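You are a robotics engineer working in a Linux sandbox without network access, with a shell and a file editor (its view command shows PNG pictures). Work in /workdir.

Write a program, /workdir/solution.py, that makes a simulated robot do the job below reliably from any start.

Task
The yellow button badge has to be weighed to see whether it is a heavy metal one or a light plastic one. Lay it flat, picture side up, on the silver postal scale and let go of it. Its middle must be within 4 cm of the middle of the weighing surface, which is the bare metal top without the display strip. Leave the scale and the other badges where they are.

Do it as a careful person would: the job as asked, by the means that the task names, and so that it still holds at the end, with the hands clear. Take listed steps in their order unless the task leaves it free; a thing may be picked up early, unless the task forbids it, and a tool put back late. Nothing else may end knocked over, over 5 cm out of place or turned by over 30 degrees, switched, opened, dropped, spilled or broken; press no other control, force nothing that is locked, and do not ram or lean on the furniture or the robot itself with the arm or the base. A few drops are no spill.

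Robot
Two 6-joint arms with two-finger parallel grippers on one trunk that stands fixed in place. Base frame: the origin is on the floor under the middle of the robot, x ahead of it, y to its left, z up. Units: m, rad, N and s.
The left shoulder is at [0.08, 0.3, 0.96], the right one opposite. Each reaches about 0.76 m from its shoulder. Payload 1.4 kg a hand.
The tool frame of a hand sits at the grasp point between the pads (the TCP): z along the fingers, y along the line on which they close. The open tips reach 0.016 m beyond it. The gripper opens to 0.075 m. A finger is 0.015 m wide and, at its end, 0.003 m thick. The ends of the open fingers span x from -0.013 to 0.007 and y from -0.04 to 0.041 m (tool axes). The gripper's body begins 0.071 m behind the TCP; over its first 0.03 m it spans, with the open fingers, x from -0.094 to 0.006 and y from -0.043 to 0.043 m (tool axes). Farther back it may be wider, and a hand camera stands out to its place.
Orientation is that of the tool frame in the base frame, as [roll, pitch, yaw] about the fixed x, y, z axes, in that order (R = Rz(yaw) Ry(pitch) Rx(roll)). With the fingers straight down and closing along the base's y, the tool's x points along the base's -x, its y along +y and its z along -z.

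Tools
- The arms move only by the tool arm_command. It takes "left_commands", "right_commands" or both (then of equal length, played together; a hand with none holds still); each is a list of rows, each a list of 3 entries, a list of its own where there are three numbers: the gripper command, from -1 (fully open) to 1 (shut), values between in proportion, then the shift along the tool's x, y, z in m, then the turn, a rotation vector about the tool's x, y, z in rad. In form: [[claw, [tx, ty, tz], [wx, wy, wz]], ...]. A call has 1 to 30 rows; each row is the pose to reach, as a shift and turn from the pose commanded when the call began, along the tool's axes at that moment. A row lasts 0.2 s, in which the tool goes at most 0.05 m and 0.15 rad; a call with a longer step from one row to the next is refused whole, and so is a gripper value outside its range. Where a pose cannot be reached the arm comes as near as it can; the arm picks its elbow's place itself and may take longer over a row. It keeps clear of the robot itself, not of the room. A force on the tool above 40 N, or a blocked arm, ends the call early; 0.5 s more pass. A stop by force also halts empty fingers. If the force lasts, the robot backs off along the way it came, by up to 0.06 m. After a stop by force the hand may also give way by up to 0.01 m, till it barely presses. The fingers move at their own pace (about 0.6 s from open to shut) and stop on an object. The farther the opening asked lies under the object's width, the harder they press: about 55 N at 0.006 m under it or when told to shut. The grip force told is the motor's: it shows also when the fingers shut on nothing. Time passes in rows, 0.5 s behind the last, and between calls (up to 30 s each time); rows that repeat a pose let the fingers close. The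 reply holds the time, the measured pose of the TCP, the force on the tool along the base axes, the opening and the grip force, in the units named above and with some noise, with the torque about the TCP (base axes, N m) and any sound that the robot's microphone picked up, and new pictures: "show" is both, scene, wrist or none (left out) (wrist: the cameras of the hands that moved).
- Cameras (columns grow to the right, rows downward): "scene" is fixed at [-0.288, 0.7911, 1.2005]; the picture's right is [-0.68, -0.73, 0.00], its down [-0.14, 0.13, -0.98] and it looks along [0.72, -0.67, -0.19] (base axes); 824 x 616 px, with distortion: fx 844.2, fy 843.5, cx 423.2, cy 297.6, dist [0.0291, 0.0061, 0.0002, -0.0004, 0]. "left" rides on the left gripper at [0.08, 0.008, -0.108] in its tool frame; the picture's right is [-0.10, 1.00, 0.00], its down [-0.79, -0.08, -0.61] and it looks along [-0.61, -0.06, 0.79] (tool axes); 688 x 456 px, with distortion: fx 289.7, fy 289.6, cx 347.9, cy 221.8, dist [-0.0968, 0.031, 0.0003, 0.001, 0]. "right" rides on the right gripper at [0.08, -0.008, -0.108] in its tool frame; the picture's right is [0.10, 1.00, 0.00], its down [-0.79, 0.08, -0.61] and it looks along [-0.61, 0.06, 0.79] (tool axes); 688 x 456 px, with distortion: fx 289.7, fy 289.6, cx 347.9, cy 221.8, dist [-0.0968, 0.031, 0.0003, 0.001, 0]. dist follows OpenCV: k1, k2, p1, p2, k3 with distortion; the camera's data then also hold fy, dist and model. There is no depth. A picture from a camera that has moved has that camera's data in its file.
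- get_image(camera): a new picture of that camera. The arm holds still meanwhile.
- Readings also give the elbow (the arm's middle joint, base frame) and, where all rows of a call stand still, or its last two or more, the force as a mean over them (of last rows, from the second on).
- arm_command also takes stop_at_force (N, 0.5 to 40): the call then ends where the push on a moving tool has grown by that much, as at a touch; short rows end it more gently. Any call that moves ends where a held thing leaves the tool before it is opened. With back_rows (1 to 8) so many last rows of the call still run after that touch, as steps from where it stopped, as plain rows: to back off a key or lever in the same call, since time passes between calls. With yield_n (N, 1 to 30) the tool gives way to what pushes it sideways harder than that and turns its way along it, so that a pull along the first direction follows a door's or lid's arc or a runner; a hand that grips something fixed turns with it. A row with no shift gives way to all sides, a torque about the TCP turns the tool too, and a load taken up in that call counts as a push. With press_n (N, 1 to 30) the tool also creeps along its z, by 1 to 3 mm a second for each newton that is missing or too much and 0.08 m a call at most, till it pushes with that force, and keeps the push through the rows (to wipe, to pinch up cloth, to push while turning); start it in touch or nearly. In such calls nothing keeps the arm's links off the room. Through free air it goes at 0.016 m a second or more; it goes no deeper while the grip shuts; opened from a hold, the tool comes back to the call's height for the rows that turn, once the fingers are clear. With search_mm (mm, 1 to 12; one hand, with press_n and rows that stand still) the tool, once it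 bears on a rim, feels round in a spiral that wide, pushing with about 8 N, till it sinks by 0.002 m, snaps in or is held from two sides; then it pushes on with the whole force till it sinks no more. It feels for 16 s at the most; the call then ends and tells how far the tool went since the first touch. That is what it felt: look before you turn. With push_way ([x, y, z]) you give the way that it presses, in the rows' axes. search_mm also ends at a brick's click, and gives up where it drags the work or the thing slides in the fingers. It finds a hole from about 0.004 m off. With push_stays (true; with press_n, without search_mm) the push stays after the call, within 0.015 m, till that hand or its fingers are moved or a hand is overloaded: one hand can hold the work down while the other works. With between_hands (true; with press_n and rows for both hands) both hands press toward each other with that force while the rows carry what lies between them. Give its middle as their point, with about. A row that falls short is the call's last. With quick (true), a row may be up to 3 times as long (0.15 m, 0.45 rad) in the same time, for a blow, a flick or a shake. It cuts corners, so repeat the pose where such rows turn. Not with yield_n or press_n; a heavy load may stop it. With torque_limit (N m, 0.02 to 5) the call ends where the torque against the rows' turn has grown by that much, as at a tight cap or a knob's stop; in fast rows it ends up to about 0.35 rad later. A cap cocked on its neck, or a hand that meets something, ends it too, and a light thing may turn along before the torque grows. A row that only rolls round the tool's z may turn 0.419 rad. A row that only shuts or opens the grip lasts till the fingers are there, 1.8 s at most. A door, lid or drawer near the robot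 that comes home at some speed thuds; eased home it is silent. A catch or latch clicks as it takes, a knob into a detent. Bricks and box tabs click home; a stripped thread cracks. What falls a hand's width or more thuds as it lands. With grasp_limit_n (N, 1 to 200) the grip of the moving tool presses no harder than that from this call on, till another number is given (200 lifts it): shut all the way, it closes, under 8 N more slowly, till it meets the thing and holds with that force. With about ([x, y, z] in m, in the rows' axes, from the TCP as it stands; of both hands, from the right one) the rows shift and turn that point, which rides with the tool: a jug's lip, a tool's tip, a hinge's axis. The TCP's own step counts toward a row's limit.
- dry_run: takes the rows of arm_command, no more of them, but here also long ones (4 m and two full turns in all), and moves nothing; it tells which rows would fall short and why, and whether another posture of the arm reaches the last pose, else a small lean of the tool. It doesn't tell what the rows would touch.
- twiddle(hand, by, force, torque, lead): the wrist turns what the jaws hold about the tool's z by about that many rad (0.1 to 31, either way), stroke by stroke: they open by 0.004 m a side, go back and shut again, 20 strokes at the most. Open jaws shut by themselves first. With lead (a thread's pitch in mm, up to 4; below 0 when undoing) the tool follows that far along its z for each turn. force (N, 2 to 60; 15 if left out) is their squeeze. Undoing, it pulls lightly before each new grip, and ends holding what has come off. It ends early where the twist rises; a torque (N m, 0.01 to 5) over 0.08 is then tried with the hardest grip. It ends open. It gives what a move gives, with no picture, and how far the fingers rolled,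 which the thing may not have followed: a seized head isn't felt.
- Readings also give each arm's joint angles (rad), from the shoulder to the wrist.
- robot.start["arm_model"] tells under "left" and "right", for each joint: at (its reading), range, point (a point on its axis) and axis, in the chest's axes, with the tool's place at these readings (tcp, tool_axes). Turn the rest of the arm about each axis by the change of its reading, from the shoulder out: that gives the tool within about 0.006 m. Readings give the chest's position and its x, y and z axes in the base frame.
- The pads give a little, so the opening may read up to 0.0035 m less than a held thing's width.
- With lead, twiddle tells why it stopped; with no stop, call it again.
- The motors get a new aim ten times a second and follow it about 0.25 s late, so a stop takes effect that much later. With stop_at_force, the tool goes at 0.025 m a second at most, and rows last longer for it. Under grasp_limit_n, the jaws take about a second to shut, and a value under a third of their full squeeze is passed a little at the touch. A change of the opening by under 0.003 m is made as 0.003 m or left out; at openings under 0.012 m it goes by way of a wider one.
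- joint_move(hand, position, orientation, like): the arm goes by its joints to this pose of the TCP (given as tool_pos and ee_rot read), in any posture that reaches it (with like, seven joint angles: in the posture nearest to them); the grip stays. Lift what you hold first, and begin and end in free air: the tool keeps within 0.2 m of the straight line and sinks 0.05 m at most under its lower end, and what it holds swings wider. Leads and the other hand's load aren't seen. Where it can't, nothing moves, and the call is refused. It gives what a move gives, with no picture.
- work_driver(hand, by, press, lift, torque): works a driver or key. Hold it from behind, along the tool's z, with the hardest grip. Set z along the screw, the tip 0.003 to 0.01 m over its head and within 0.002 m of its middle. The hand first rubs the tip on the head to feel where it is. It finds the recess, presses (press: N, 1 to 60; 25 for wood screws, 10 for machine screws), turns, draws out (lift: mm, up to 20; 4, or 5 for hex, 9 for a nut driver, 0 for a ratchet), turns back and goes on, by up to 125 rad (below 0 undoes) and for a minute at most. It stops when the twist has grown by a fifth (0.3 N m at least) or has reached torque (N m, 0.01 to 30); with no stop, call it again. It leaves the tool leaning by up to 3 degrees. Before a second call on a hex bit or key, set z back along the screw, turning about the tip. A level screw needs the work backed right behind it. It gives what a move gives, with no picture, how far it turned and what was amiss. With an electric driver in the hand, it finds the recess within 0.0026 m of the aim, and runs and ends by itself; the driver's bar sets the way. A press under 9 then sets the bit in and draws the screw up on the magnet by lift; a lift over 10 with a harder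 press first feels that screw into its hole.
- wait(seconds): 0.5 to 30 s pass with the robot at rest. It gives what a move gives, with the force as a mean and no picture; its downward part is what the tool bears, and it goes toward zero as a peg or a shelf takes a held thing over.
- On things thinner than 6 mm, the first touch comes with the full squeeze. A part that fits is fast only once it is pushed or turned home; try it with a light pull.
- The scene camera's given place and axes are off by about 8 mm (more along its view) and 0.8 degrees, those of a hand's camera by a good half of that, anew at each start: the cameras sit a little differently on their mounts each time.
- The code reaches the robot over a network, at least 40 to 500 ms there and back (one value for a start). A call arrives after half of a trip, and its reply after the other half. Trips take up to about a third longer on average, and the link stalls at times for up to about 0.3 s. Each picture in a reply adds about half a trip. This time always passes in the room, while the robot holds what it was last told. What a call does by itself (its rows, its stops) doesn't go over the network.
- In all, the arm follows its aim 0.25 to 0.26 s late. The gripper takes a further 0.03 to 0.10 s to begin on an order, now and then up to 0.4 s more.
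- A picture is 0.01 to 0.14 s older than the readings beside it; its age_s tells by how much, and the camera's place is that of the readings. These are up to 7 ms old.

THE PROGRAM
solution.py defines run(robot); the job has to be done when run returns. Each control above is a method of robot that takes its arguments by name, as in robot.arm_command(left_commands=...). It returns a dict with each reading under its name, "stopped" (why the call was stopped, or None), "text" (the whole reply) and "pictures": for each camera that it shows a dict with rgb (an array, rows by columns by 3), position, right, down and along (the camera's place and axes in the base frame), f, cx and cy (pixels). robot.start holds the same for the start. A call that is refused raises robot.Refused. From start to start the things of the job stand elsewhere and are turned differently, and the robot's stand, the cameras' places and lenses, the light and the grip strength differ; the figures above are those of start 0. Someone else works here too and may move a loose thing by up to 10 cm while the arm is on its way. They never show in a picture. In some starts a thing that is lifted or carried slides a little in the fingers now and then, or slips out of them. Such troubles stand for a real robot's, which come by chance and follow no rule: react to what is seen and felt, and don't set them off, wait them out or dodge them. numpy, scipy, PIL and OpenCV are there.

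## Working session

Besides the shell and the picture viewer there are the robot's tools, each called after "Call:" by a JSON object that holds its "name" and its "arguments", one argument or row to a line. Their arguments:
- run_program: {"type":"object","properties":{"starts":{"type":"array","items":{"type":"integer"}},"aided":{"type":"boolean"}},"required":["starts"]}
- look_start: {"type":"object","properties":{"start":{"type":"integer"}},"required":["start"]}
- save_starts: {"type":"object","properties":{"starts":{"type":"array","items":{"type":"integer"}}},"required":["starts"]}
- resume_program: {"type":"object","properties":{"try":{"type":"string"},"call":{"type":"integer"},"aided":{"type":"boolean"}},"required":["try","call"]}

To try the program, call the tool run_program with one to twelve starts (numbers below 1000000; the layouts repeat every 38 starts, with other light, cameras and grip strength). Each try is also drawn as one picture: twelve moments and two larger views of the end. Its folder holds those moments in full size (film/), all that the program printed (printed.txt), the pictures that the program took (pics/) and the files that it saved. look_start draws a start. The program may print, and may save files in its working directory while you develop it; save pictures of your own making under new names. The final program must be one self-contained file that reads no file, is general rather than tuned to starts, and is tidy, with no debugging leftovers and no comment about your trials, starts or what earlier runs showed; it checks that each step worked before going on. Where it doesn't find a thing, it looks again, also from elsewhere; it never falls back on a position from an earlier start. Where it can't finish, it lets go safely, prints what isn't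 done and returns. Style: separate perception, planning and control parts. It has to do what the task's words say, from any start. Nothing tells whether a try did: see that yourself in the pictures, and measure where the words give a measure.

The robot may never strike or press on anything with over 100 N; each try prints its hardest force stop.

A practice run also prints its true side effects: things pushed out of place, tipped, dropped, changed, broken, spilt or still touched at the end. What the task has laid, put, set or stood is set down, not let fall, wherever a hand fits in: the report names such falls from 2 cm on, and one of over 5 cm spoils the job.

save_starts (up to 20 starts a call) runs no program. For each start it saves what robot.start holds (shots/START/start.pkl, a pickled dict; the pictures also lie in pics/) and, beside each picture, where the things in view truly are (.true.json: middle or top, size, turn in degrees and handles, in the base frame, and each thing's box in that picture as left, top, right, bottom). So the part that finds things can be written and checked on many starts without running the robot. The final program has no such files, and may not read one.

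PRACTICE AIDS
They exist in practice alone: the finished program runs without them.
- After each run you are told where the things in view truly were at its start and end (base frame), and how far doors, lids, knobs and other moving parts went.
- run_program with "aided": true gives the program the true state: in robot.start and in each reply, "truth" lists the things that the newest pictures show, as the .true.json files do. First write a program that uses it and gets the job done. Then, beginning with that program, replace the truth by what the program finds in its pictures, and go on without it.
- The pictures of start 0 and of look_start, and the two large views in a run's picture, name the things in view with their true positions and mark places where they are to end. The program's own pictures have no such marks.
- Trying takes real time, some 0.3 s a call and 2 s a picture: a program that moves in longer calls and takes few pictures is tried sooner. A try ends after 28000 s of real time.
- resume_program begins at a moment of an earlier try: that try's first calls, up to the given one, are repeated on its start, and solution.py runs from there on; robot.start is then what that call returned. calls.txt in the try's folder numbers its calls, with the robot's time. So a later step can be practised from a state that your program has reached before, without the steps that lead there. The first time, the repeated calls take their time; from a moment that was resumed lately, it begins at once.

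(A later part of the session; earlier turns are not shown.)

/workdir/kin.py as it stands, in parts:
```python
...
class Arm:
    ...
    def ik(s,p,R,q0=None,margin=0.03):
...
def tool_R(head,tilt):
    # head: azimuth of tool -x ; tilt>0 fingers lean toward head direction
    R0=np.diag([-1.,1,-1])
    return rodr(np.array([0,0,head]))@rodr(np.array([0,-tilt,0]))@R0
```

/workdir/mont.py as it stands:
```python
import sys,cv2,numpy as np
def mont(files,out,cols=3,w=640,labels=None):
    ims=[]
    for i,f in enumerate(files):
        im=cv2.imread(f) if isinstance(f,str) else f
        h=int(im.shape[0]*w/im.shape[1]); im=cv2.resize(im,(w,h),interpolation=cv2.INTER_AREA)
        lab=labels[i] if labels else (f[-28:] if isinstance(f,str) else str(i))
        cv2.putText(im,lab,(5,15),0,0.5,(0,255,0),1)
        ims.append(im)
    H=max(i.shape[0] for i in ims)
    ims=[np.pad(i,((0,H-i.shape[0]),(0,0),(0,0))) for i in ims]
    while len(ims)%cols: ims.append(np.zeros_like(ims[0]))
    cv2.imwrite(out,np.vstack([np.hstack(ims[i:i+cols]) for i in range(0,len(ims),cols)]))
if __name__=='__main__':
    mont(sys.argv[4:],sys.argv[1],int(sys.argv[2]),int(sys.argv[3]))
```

View /workdir/tmp/m1.png

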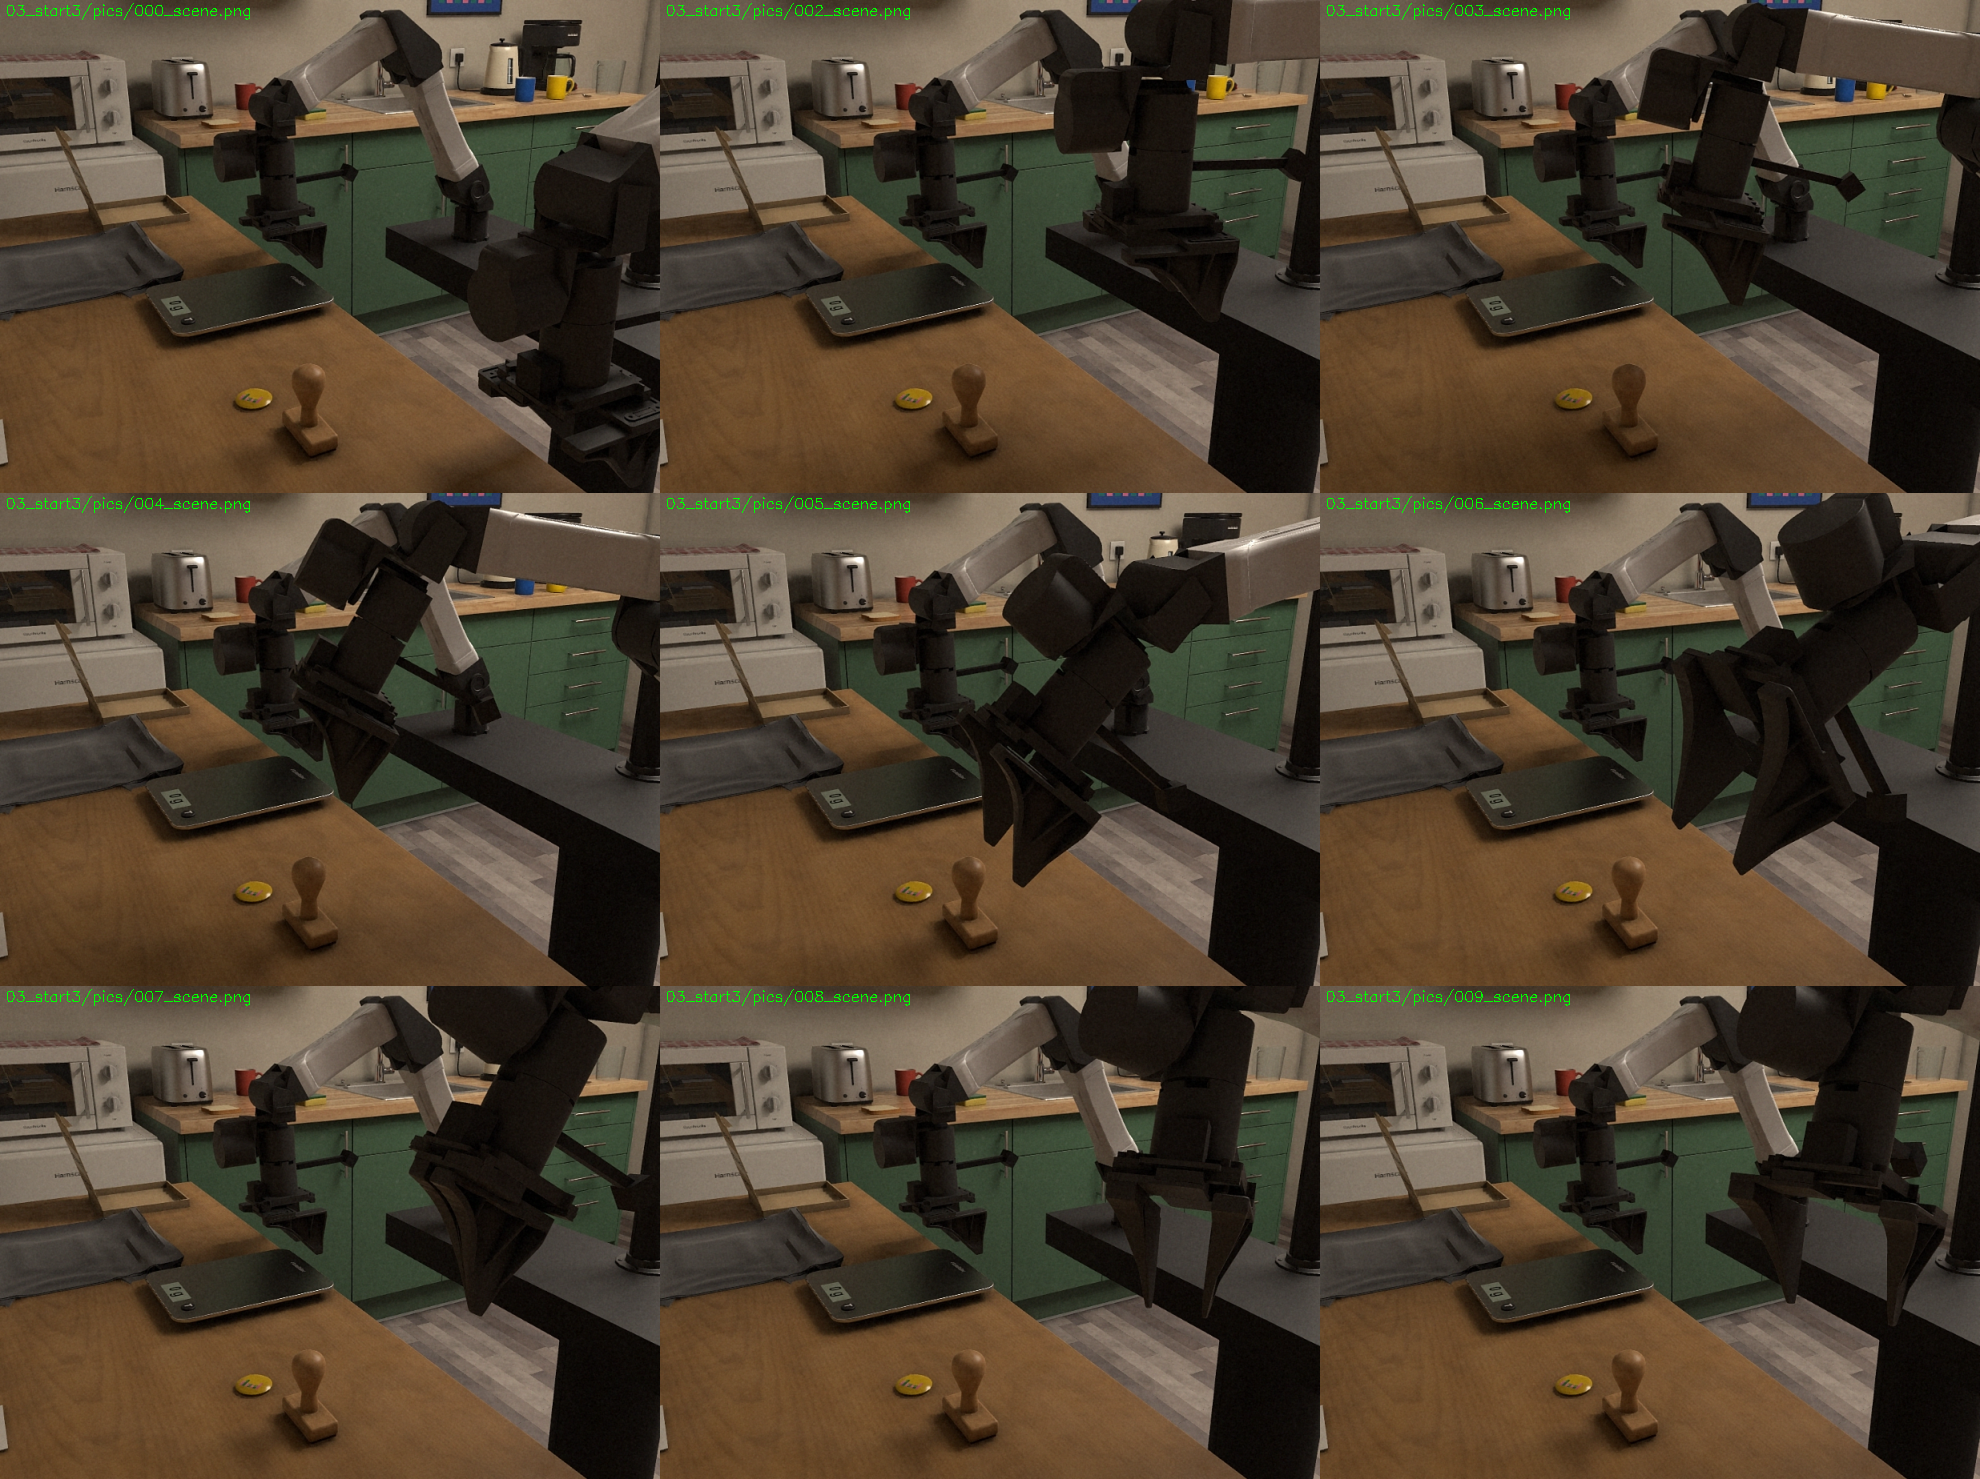

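View /workdir/tmp/m2.png

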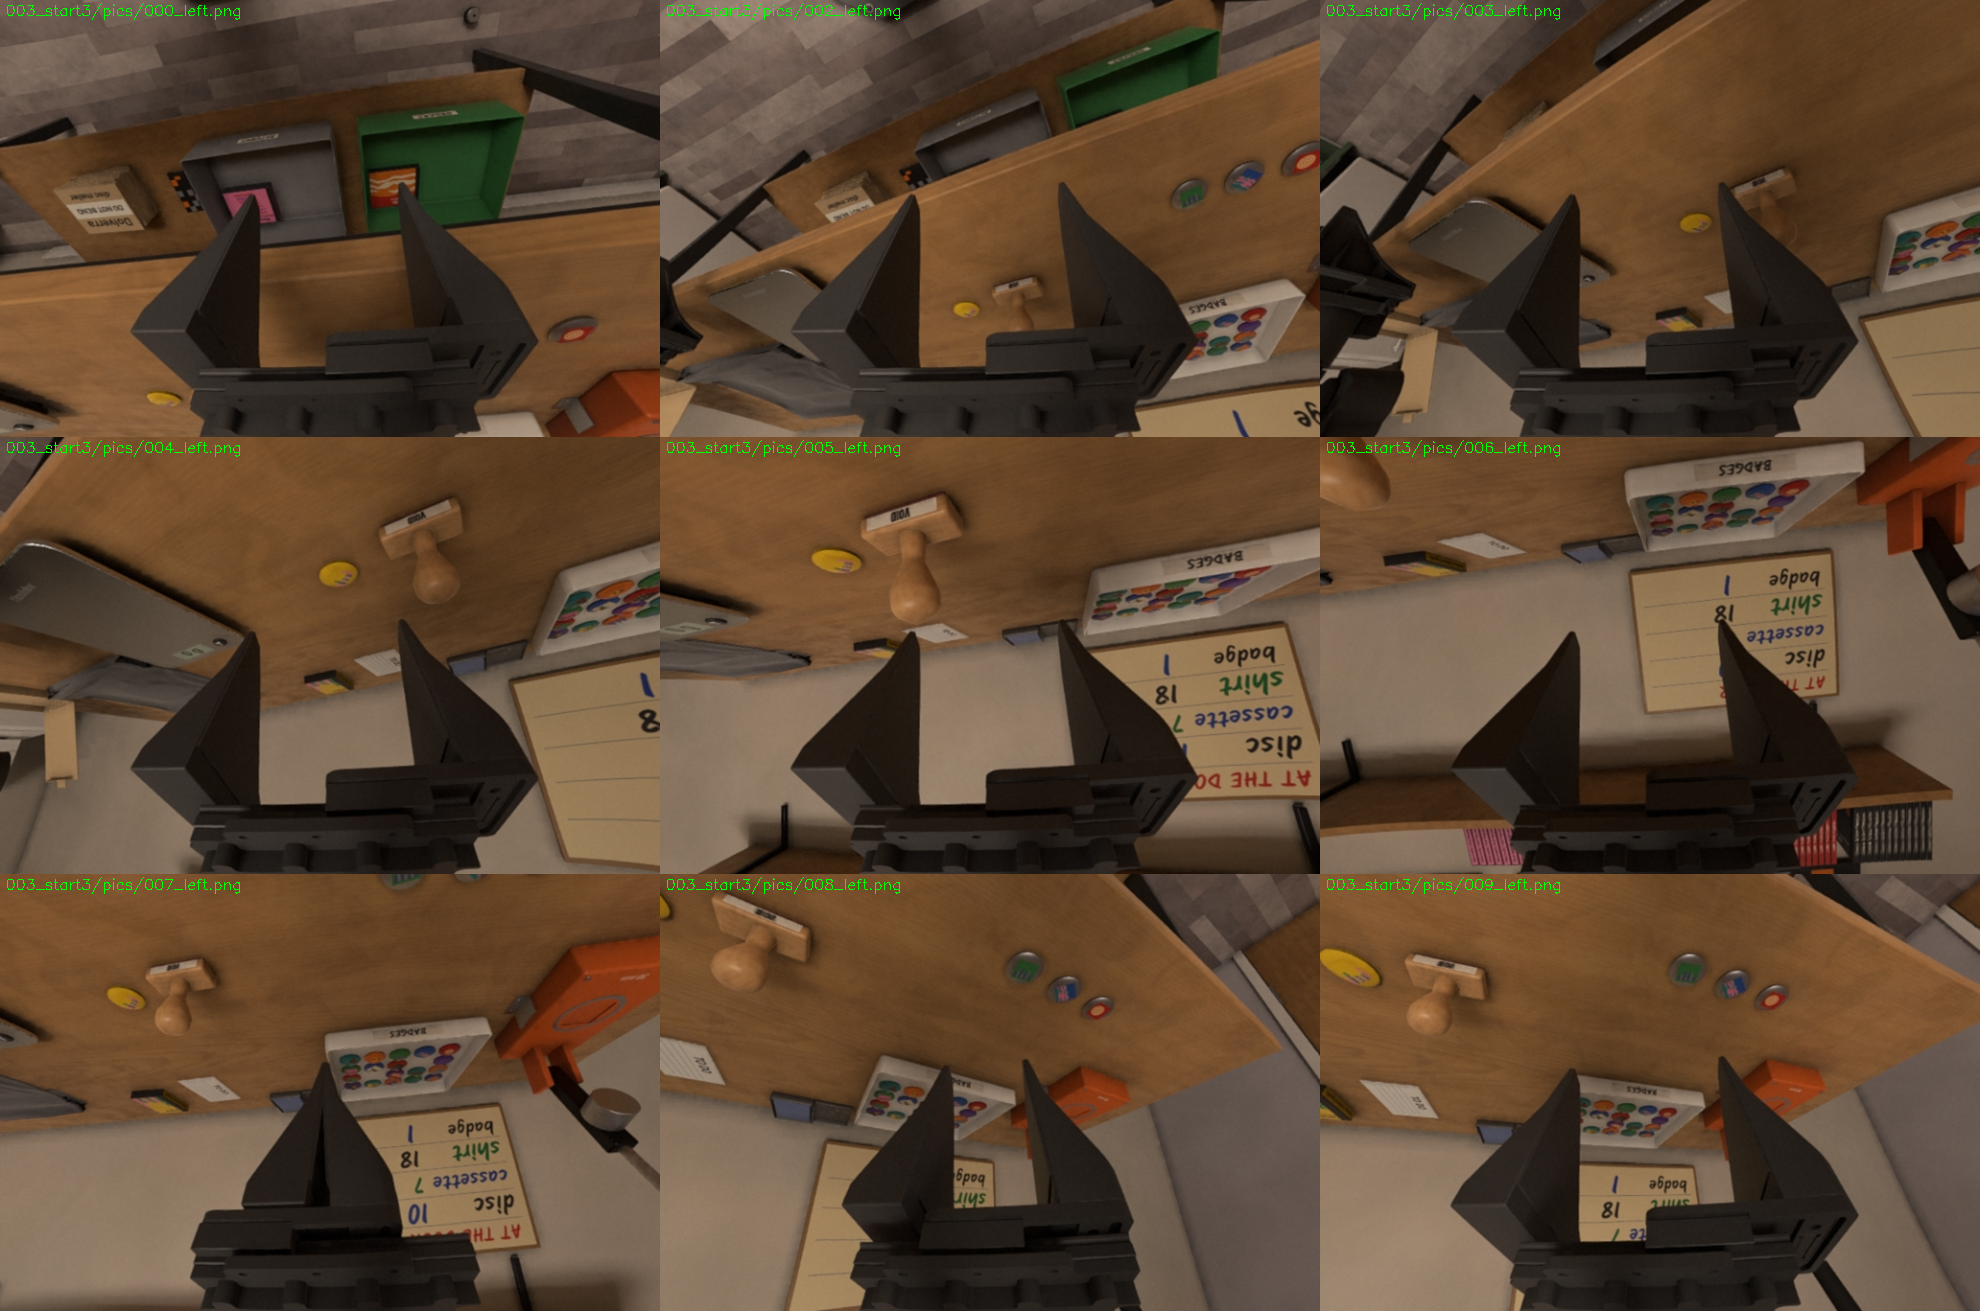

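```bash
cd /workdir; python3 - <<'E'
import pickle,numpy as np
L=pickle.load(open('runs/003_start3/log.pkl','rb'))
o=L[4]
print(o.keys()); t=o['truth']; print(type(t)); print(t)
print({k:v for k,v in o['pictures']['left'].items() if k!='rgb'})
E
python3 - <<'E'
import cv2,numpy as np
a=cv2.imread('/workdir/runs/003_start3/pics/004_scene.png')[230:400,340:510]
b=cv2.imread('/workdir/runs/003_start3/pics/006_scene.png')[330:500,400:570]
c=cv2.imread('/workdir/runs/003_start3/pics/005_left.png')[70:240,130:300]
d=cv2.imread('/workdir/shots/21/pics/000_scene.png')[440:610,260:430]
g=lambda im:cv2.resize((255*(im/255.)**0.55).astype(np.uint8),None,fx=4,fy=4,interpolation=cv2.INTER_CUBIC)
cv2.imwrite('/workdir/tmp/m1.png',np.vstack([np.hstack([g(a),g(b)]),np.hstack([g(c),g(d)])]))
E
```

```text
dict_keys(['stopped', 'text', 'time', 'left_tool_pos', 'left_ee_rot', 'left_force', 'left_wrist_torque', 'left_grip_width', 'left_gripper_force', 'left_joint angles', 'left_elbow', 'right_tool_pos', 'right_ee_rot', 'right_force', 'right_wrist_torque', 'right_grip_width', 'right_gripper_force', 'right_joint angles', 'right_elbow', "left joints allow a turn about the tool's z of", 'chest position', 'chest axes', 'truth', 'pictures'])
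<class 'list'>
[{'name': 'button badge', 'centre': [0.642, 0.068, 0.883], 'size': [0.038, 0.038, 0.006], 'yaw': 127.0, 'tilt': 0, 'foot_top_z': [0.88, 0.886]}, {'name': 'postal scale pan', 'top': [0.552, -0.167, 0.898], 'size': [0.146, 0.14], 'yaw': 90.0}, {'name': 'rubber stamp', 'centre': [0.62, 0.153, 0.919], 'size': [0.062, 0.032, 0.078], 'yaw': -90.0, 'tilt': 0, 'foot_top_z': [0.88, 0.958], 'handles': [[0.62, 0.153, 0.941]]}, {'name': 'postal scale', 'centre': [0.57, -0.167, 0.889], 'size': [0.17, 0.22, 0.018], 'yaw': 90.0, 'tilt': 0, 'foot_top_z': [0.88, 0.898]}, {'name': 'postal scale tare button', 'centre': [0.656, -0.112, 0.899], 'handles': [[0.656, -0.112, 0.901]], 'moves': 'slides', 'axis': [0.0, 0.0, -1.0], 'now': -0.0, 'shut_open': [0.0, 0.002]}, {'name': 'band shirt', 'centre': [0.771, -0.425, 0.885], 'corners': [[0.927, -0.287, 0.895], [0.612, -0.287, 0.896], [0.617, -0.56, 0.885], [0.924, -0.565, 0.89]], 'top_z': 0.905, 'own_corners': [[0.653, -0.285, 0.882], [0.882, -0.284, 0.882], [0.723, -0.371, 0.883], [0.818, -0.371, 0.885]], 'lies_open': 0.33}, {'name': 'button badge', 'centre': [0.856, 0.314, 0.887], 'size': [0.038, 0.038, 0.006], 'yaw': -160.0, 'tilt': 0, 'foot_top_z': [0.884, 0.89]}, {'name': 'index card', 'centre': [0.933, 0.02, 0.881], 'size': [0.127, 0.076, 0.002], 'yaw': 0.0, 'tilt': 0, 'foot_top_z': [0.88, 0.882]}, {'name': 'open disc mailer', 'centre': [0.59, -0.67, 0.888], 'size': [0.16, 0.16, 0.016], 'yaw': -90.0, 'tilt': 0, 'foot_top_z': [0.88, 0.896]}, {'name': 'button badge', 'centre': [0.856, 0.357, 0.887], 'size': [0.038, 0.038, 0.006], 'yaw': 150.0, 'tilt': 0, 'foot_top_z': [0.884, 0.89]}, {'name': 'button badge', 'centre': [0.897, 0.314, 0.887], 'size': [0.038, 0.038, 0.006], 'yaw': 90.0, 'tilt': 0, 'foot_top_z': [0.884, 0.89]}, {'name':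 'button badge', 'centre': [0.856, 0.4, 0.887], 'size': [0.038, 0.038, 0.006], 'yaw': 100.0, 'tilt': 0, 'foot_top_z': [0.884, 0.89]}]
{'position': array([0.4354, 0.1517, 1.0586]), 'right': array([0.4484, 0.8922, 0.055 ]), 'down': array([ 0.3136, -0.2145,  0.925 ]), 'along': array([ 0.8371, -0.3975, -0.3759]), 'f': 289.7, 'cx': 347.9, 'cy': 221.8, 'fy': 289.6, 'dist': array([-0.0968,  0.031 ,  0.0003,  0.001 ,  0.    ]), 'model': 'radial', 'age_s': 0.031}
```

View /workdir/tmp/m1.png

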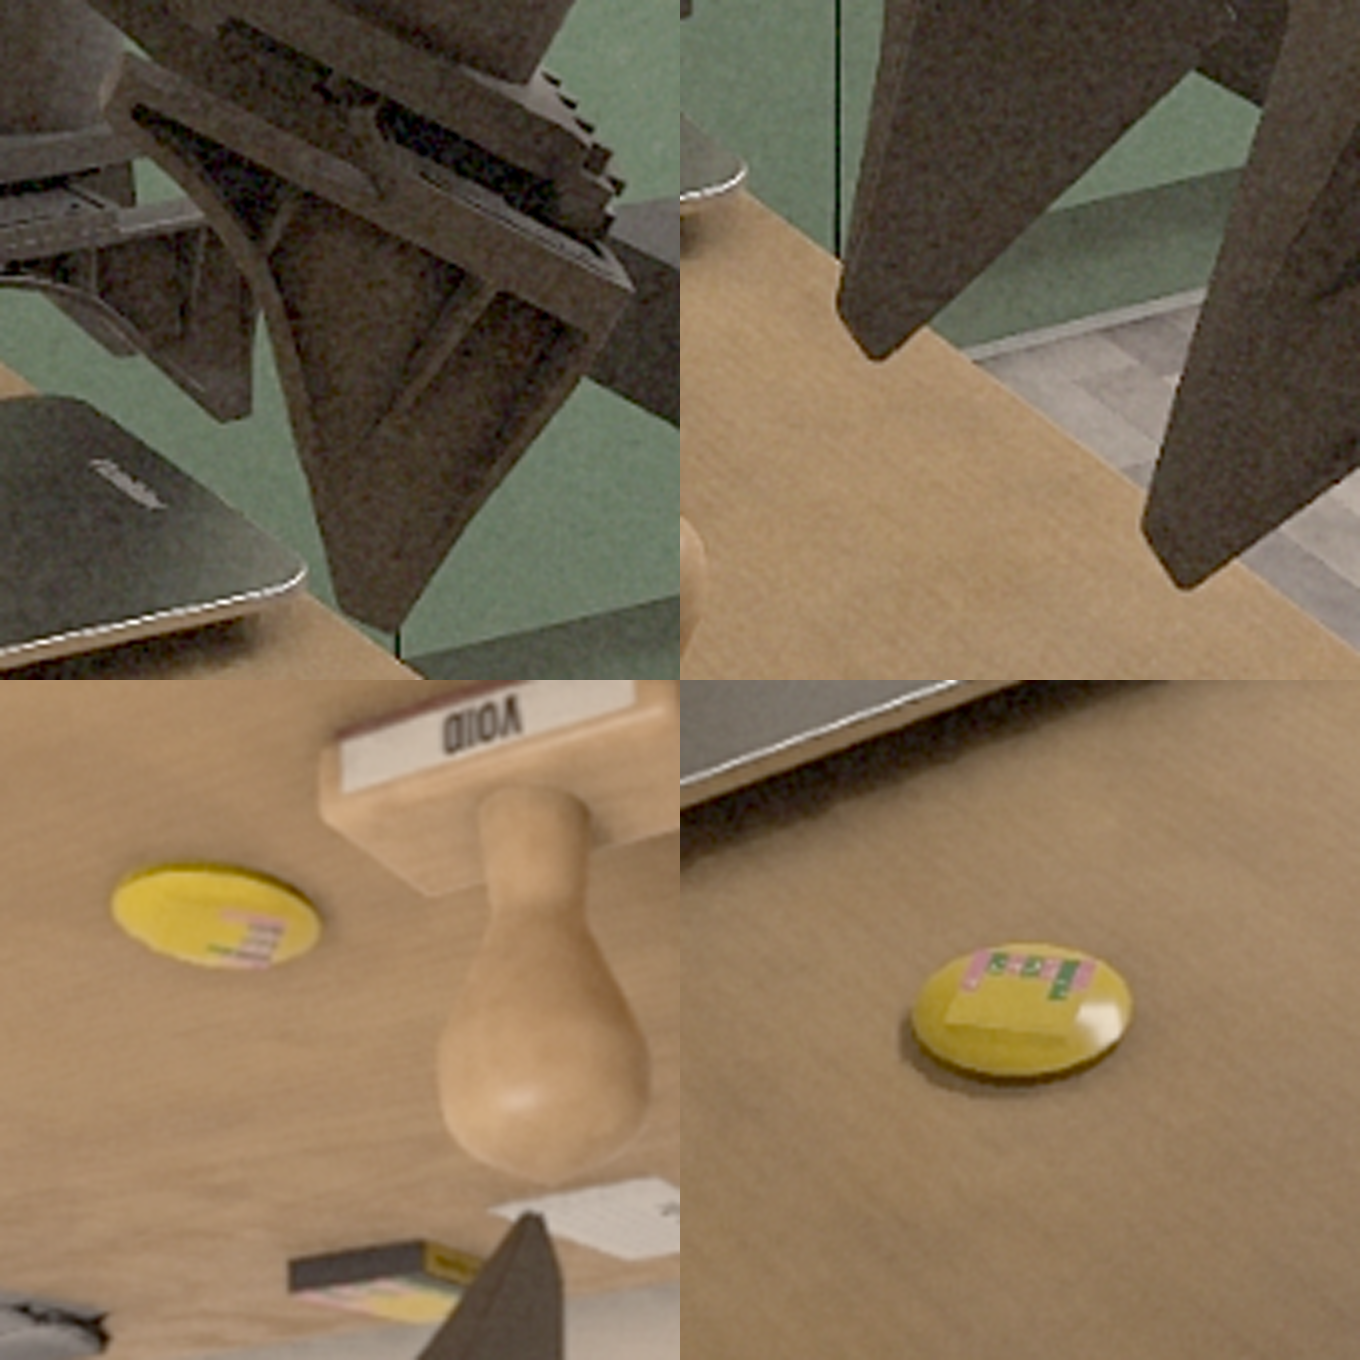

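```bash
cd /workdir; cat > vis.py <<'E'
import numpy as np,cv2
from scipy.spatial.transform import Rotation as Rot
def rodr(v): return Rot.from_rotvec(v).as_matrix()
class Cam:
    def __init__(s,pic):
        s.rgb=pic['rgb']; s.p=np.array(pic['position'],float)
        s.R=Rot.from_matrix(np.array([pic['right'],pic['down'],pic['along']]).T).as_matrix()
        s.K=np.array([[pic['f'],0,pic['cx']],[0,pic.get('fy',pic['f']),pic['cy']],[0,0,1.]]); s.D=np.array(pic['dist'],float)
    def proj(s,P):
        P=(np.atleast_2d(P)-s.p)@s.R
        return cv2.projectPoints(P,np.zeros(3),np.zeros(3),s.K,s.D)[0][:,0]
    def rays(s,uv):
        n=cv2.undistortPointsIter(np.array(uv,float).reshape(-1,1,2),s.K,s.D,None,None,(3,30,1e-9))[:,0]
        r=np.c_[n,np.ones(len(n))]; return r/np.linalg.norm(r,axis=1)[:,None]
    def plane(s,uv,z):
        r=s.rays(uv)@s.R.T; return s.p+r*((z-s.p[2])/r[:,2:3])
def segs(c):
    g=cv2.cvtColor(c.rgb,cv2.COLOR_RGB2GRAY); g=(255*(g/255.)**0.6*1.2).clip(0,255).astype(np.uint8)
    l=cv2.createLineSegmentDetector(cv2.LSD_REFINE_STD).detect(g)[0][:,0]
    ln=np.hypot(l[:,0]-l[:,2],l[:,1]-l[:,3]); return l[ln>14]
def manhattan(c,l):
    a,b=c.rays(l[:,:2]),c.rays(l[:,2:]); n=np.cross(a,b); ln=np.linalg.norm(n,axis=1); n/=ln[:,None]; ln*=c.K[0,0]
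    R=c.R.copy()
    for sg in [5,4,3,2,1.5,1,1,.7,.7,.7]:
        N=n@R.T; k=np.abs(N).argmin(1); r=N[np.arange(len(N)),k]
        s=np.hypot(np.radians(sg),0.4/ln)
        w=ln*np.exp(-0.5*(r/s)**2)/s**2
        J=np.cross(N,np.eye(3)[k])
        H=(J.T*w)@J; R=rodr(-np.linalg.solve(H,(J.T*w)@r))@R
    return R,k,np.abs(r)<2*s
E
cat > t1.py <<'E'
from vis import *; import pickle,sys; from mont import mont
np.set_printoptions(precision=2,suppress=True,linewidth=160)
L=pickle.load(open(sys.argv[1]+'/log.pkl','rb')); ims=[]
for i,o in enumerate(L):
    if 'left' not in o.get('pictures',{}): continue
    c=Cam(o['pictures']['left']); l=segs(c); R,k,ok=manhattan(c,l)
    e=Rot.from_matrix(R@c.R.T).as_rotvec(); Rt=Rot.from_euler('xyz',o['left_ee_rot']).as_matrix()
    print(i,'err world',np.degrees(e),'tool',np.degrees(Rt.T@e),[int((ok&(k==j)).sum()) for j in range(3)],np.array(o['left_joint angles']))
    im=cv2.cvtColor(c.rgb,cv2.COLOR_RGB2BGR).copy()
    for s,kk,oo in zip(l,k,ok):
        if oo: cv2.line(im,tuple(s[:2].astype(int)),tuple(s[2:].astype(int)),[(0,0,255),(0,255,0),(255,0,0)][kk],1)
    for t in o['truth']:
        P=t.get('centre',t.get('top'))
        u=c.proj(P)[0]; cv2.drawMarker(im,tuple(u.clip(-999,999).astype(int)),(255,255,255),0,8)
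    c.R=R
    for t in o['truth']:
        P=t.get('centre',t.get('top'))
        u=c.proj(P)[0]; cv2.drawMarker(im,tuple(u.clip(-999,999).astype(int)),(255,0,255),1,8)
    ims.append(im)
mont(ims[:6],'tmp/m1.png',3,660)
E
python3 t1.py runs/003_start3
```

```text
0 err world [ 0.09  0.66 -1.95] tool [-0.07  0.67  1.95] [53, 124, 28] [ 0.01  0.46  0.    1.62  1.04  1.57 -0.  ]
2 err world [ 0.87 -0.01 -1.81] tool [-0.81  0.21  1.82] [40, 96, 21] [0.28 0.51 0.   1.09 1.53 1.57 0.02]
3 err world [-2.45 -0.43 -2.44] tool [ 2.6  -1.39  1.86] [41, 72, 24] [0.45 0.77 0.   0.67 1.45 1.57 0.02]
4 err world [ 1.77  0.23 -1.33] tool [-0.68  0.87  1.93] [41, 71, 20] [0.39 0.81 0.   0.62 1.19 1.58 0.01]
5 err world [2.2  0.57 0.95] tool [-2.14  0.96  0.75] [39, 98, 14] [0.18 0.57 0.   1.2  0.6  1.58 0.  ]
6 err world [ 1.3   1.15 -1.  ] tool [0.22 1.15 1.62] [26, 105, 70] [0.   0.4  0.   1.38 0.31 1.57 0.  ]
7 err world [ 0.53  1.81 -2.73] tool [0.97 1.82 2.6 ] [35, 89, 18] [-0.01  0.62  0.    0.73  1.23  1.57  0.  ]
8 err world [ 0.94  0.92 -1.38] tool [-0.63  0.19  1.79] [34, 59, 28] [0.03 0.71 0.   0.56 1.52 1.81 0.66]
9 err world [ 1.24  0.96 -1.36] tool [-0.9   0.25  1.86] [34, 42, 19] [0.02 0.71 0.   0.56 1.53 1.77 0.48]
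```

View /workdir/tmp/m1.png

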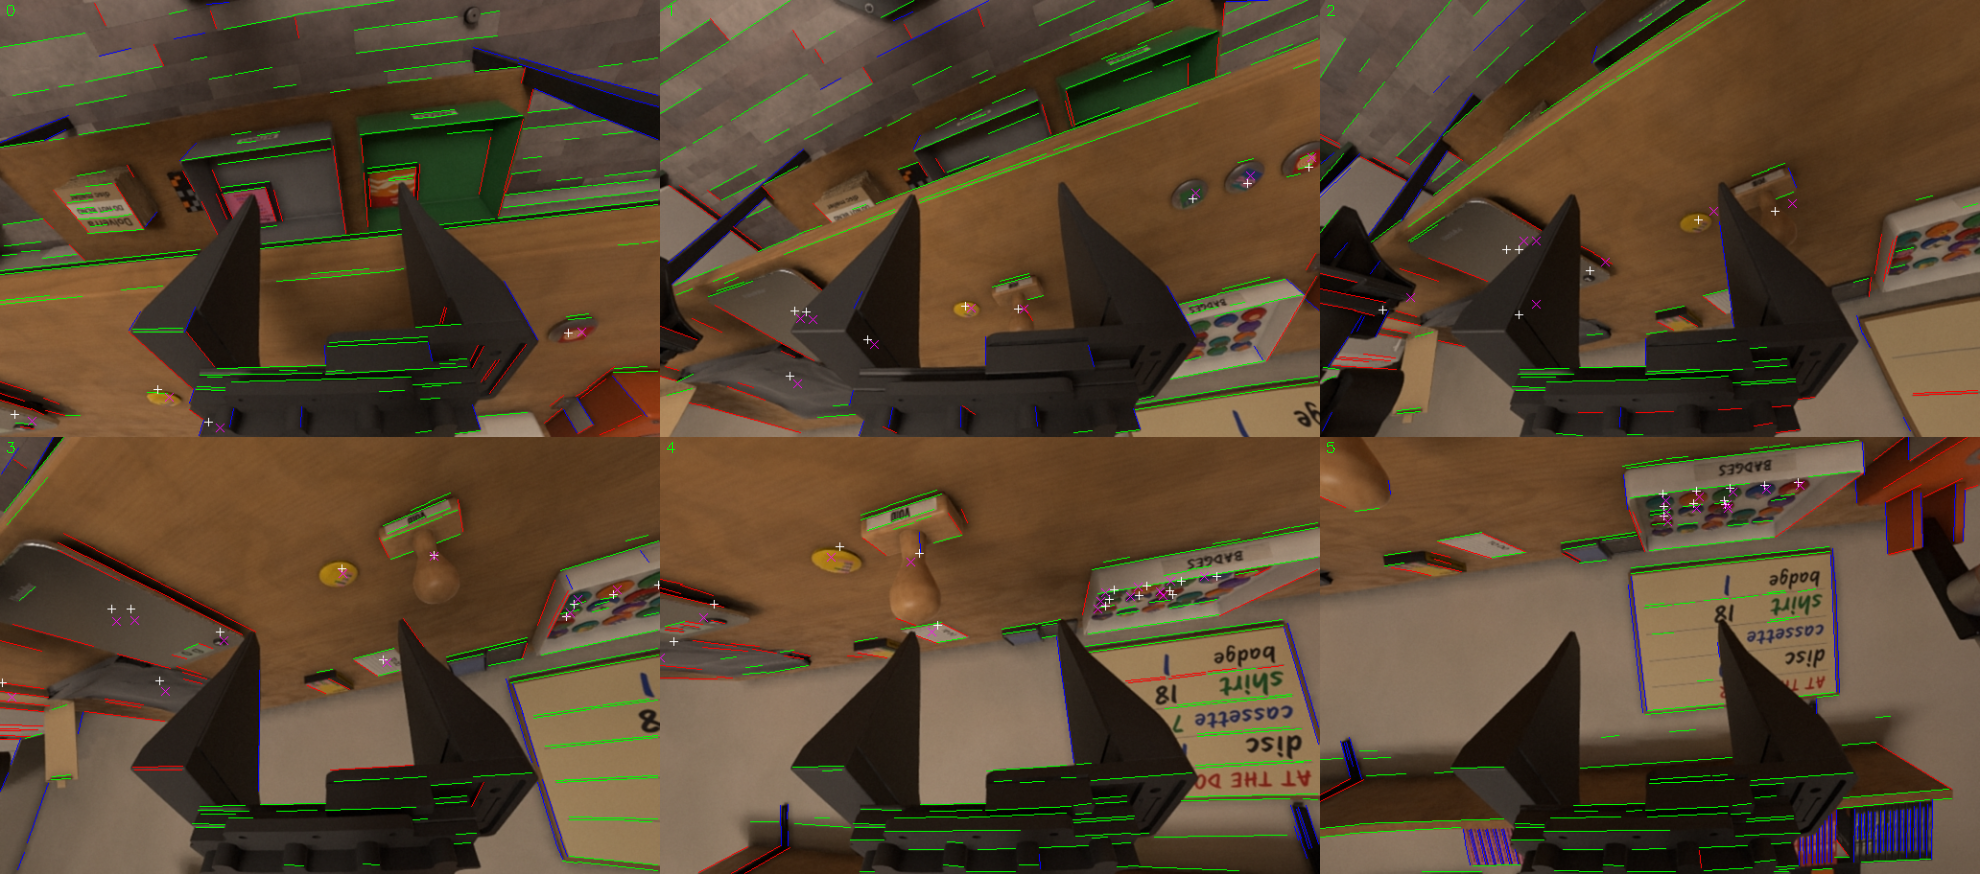

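```bash
cd /workdir; cat > t2.py <<'E'
from vis import *; import pickle,sys,json; from mont import mont
np.set_printoptions(precision=2,suppress=True,linewidth=160)
E=[]
for s in range(28):
    o=pickle.load(open(f'shots/{s}/start.pkl','rb'))
    txt=''
    for h in ['left','right']:
        c=Cam(o['pictures'][h]); l=segs(c)
        m=(l[:,:2]+l[:,2:])/2
        Rt=Rot.from_euler('xyz',o[h+'_ee_rot']).as_matrix(); pt=np.array(o[h+'_tool_pos'])
        g=c.rgb.max(2); sat=g.astype(int)-c.rgb.min(2)
        bad=(m[:,1]>170+np.maximum(0,np.abs(m[:,0]-344)-110)*0.9)&(np.abs(m[:,0]-344)<250)
        R,k,ok=manhattan(c,l[~bad]); e=np.degrees(Rt.T@Rot.from_matrix(R@c.R.T).as_rotvec()); E.append(e)
        txt+=f' {h} {e} cam {1e3*Rt.T@(c.p-pt)} f {c.K[0,0]} {c.rgb.shape[:2]}'
    if s<14: print(s,txt)
print(np.std(E,0),np.mean(E,0),np.abs(E).max(0))
ims=[cv2.cvtColor(pickle.load(open(f'shots/{s}/start.pkl','rb'))['pictures'][h]['rgb'],cv2.COLOR_RGB2BGR) for s in [1,2,4,5,6,7] for h in ['left','right']]
mont(ims,'tmp/m1.png',4,480)
E
python3 t2.py
```

```text
0  left [ 1.18  0.48 -1.61] cam [  79.48    8.17 -107.15] f 289.7 (456, 688) right [-1.79  0.33  0.89] cam [  81.29   -8.32 -107.85] f 289.7 (456, 688)
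1  left [ 2.82 -1.82  1.77] cam [  79.03    8.06 -106.92] f 289.7 (456, 688) right [ 1.65 -0.96 -0.39] cam [  82.02   -7.44 -107.59] f 289.7 (456, 688)
2  left [0.52 0.81 2.6 ] cam [  79.06    6.95 -106.96] f 289.7 (456, 688) right [-2.37 -3.69  1.26] cam [  79.92   -6.28 -107.66] f 289.7 (456, 688)
3  left [-0.84  0.47  1.76] cam [  81.05    8.2  -106.85] f 289.7 (456, 688) right [-2.54  2.03  0.24] cam [  78.88   -9.78 -107.64] f 289.7 (456, 688)
4  left [-0.63 -0.7   2.82] cam [  80.28    8.62 -106.69] f 289.7 (456, 688) right [-1.66 -3.87 -2.44] cam [  79.9    -9.68 -107.67] f 289.7 (456, 688)
5  left [3.3  2.08 0.71] cam [  79.58    8.62 -107.11] f 289.7 (456, 688) right [ 0.1  -0.78 -1.43] cam [  80.53   -8.9  -107.77] f 289.7 (456, 688)
6  left [-0.84  1.24 -1.36] cam [  80.38    7.55 -107.07] f 289.7 (456, 688) right [-0.09 -2.43  3.47] cam [  78.56   -8.48 -107.65] f 289.7 (456, 688)
7  left [ 1.27 -0.8   3.25] cam [  80.43    7.4  -106.59] f 289.7 (456, 688) right [ 0.43 -0.52  1.21] cam [  78.13   -7.75 -107.71] f 289.7 (456, 688)
8  left [1.8  1.77 1.04] cam [  79.55    8.61 -106.96] f 289.7 (456, 688) right [-0.54 -0.74  1.36] cam [  81.39   -8.75 -107.64] f 289.7 (456, 688)
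9  left [-0.26 -3.59 -1.02] cam [  79.98    7.16 -107.4 ] f 289.7 (456, 688) right [1.32 0.61 0.62] cam [  79.03   -7.08 -107.42] f 289.7 (456, 688)
10  left [ 0.88 -0.05 -2.15] cam [  80.39    8.85 -107.01] f 289.7 (456, 688) right [-0.39  0.46  0.83] cam [  80.38   -9.96 -107.58] f 289.7 (456, 688)
11  left [-2.18  0.24  0.9 ] cam [  79.99    8.6  -106.91] f 289.7 (456, 688) right [ 1.3   1.49 -2.92] cam [  80.77   -9.76 -107.54] f 289.7 (456, 688)
12  left [-2.23  0.4   2.69] cam [  79.65    8.7  -107.32] f 289.7 (456, 688) right [ 1.29  3.17 -0.39] cam [  80.53   -8.76 -107.73] f 289.7 (456, 688)
13  left [ 0.48 -2.85 -1.81] cam [  80.69    7.98 -107.11] f 289.7 (456, 688) right [-1.03 -4.49  1.22] cam [  78.53   -9.22 -107.34] f 289.7 (456, 688)
[1.47 2.37 2.1 ] [-0.02 -0.39 -0.12] [3.3  5.97 5.67]
```

View /workdir/tmp/m1.png

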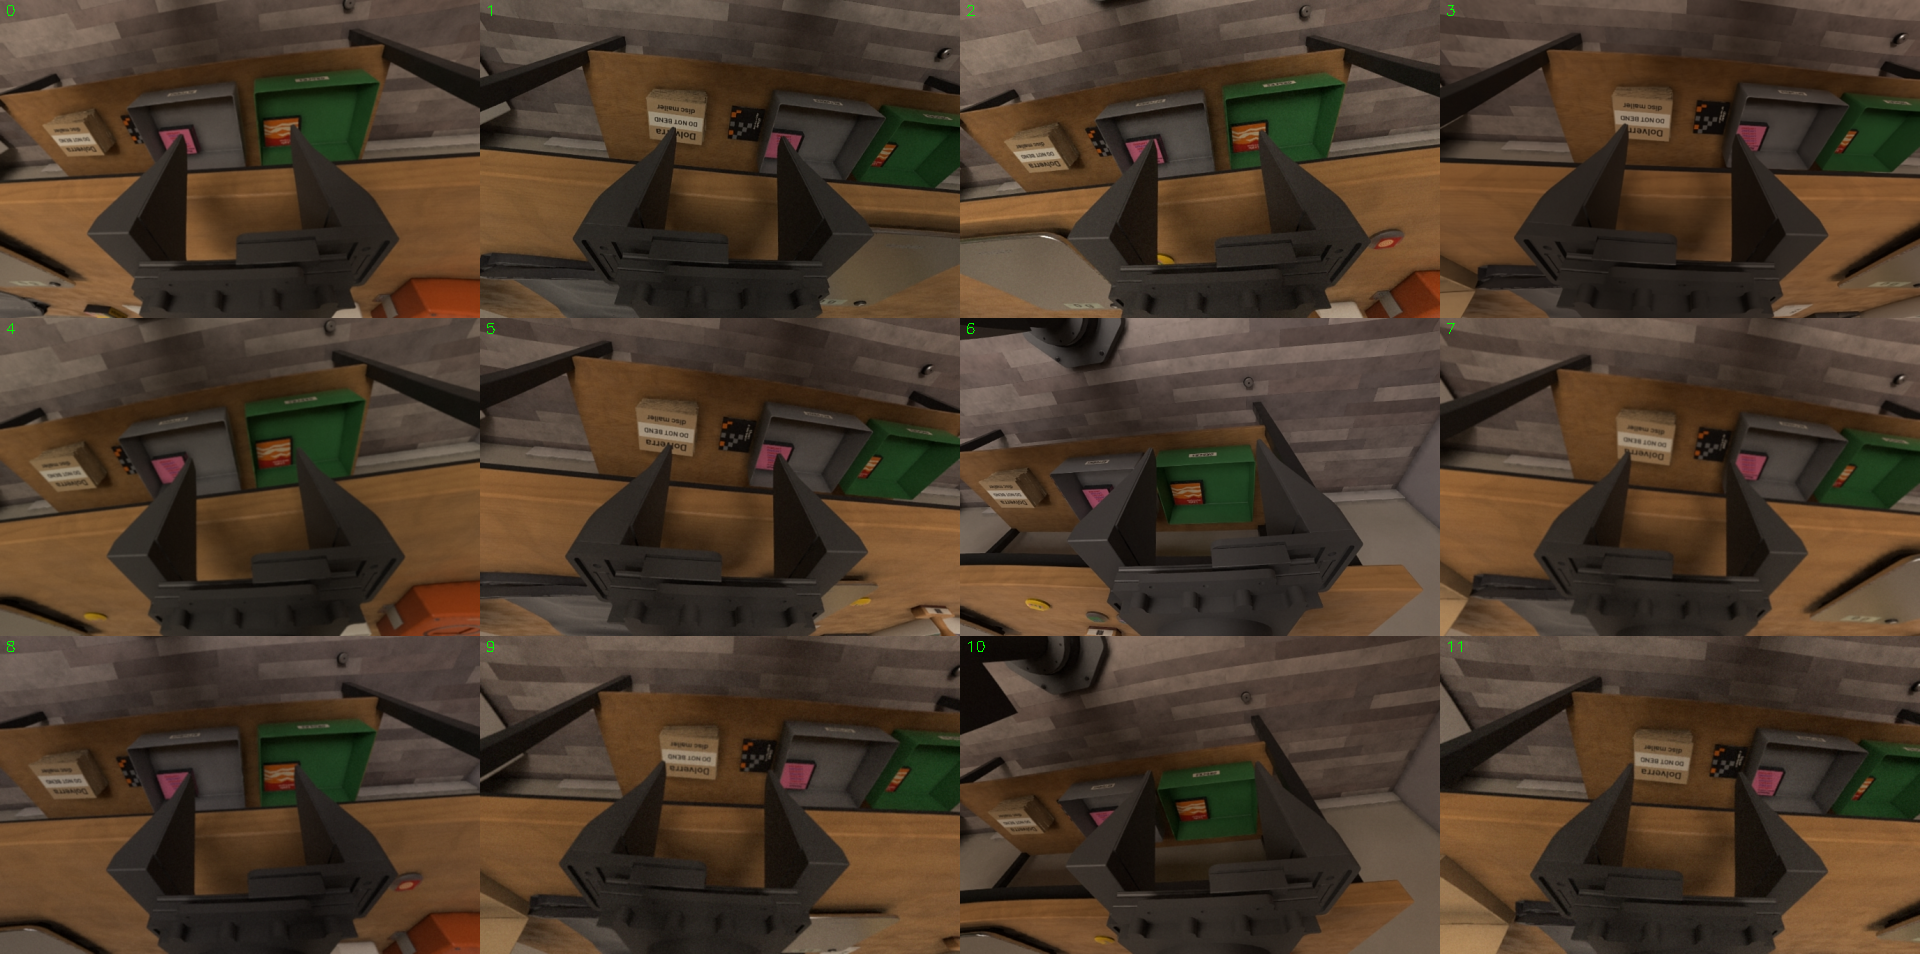

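```bash
cd /workdir
cat > t3.py <<'E'
from kin import *
d=pickle.load(open('shots/0/start.pkl','rb')); a=Arm(d,'left')
for z in [1.0,1.05,1.1,1.15,1.2,1.25]:
    row=[]
    for r in [0.25,0.3,0.35,0.4,0.45,0.5]:
        for t in range(0,80,2):
            R=tool_R(0,np.radians(t)); p=np.array([0.06+r,0.3,z])
            q,ok=a.ik(p,R,margin=0.08)
            if ok and q[2]>0.55: break
        c=p+R@[0.08,0,-0.108]; h=c[2]-0.88
        row.append('t%2d cam(%.2f,%.2f) sees %.2f-%.2f'%(t,c[0],h,c[0]+h*np.tan(np.radians(t+1)),c[0]+h*np.tan(np.radians(min(85,t+31)))))
    print(z,' | '.join(row[:5]))
E
python3 t3.py
```

```text
1.0 t 0 cam(0.23,0.23) sees 0.23-0.37 | t 0 cam(0.28,0.23) sees 0.28-0.42 | t 4 cam(0.32,0.22) sees 0.34-0.48 | t 8 cam(0.37,0.22) sees 0.40-0.54 | t14 cam(0.41,0.21) sees 0.46-0.61
1.05 t10 cam(0.21,0.26) sees 0.26-0.44 | t10 cam(0.26,0.26) sees 0.31-0.49 | t14 cam(0.31,0.26) sees 0.37-0.56 | t18 cam(0.35,0.25) sees 0.44-0.64 | t22 cam(0.40,0.24) sees 0.50-0.71
1.1 t22 cam(0.20,0.29) sees 0.32-0.58 | t22 cam(0.25,0.29) sees 0.37-0.63 | t22 cam(0.30,0.29) sees 0.42-0.68 | t26 cam(0.34,0.28) sees 0.48-0.77 | t30 cam(0.39,0.27) sees 0.55-0.88
1.15 t32 cam(0.18,0.32) sees 0.39-0.81 | t32 cam(0.23,0.32) sees 0.44-0.86 | t32 cam(0.28,0.32) sees 0.49-0.91 | t36 cam(0.33,0.31) sees 0.57-1.06 | t40 cam(0.38,0.30) sees 0.64-1.25
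1.2 t44 cam(0.18,0.34) sees 0.52-1.45 | t42 cam(0.23,0.35) sees 0.55-1.36 | t42 cam(0.28,0.35) sees 0.60-1.41 | t44 cam(0.33,0.34) sees 0.67-1.60 | t50 cam(0.38,0.33) sees 0.78-2.45
1.25 t52 cam(0.18,0.37) sees 0.67-3.22 | t52 cam(0.23,0.37) sees 0.72-3.27 | t52 cam(0.28,0.37) sees 0.77-3.32 | t56 cam(0.33,0.36) sees 0.89-4.49 | t60 cam(0.38,0.35) sees 1.02-4.43
```

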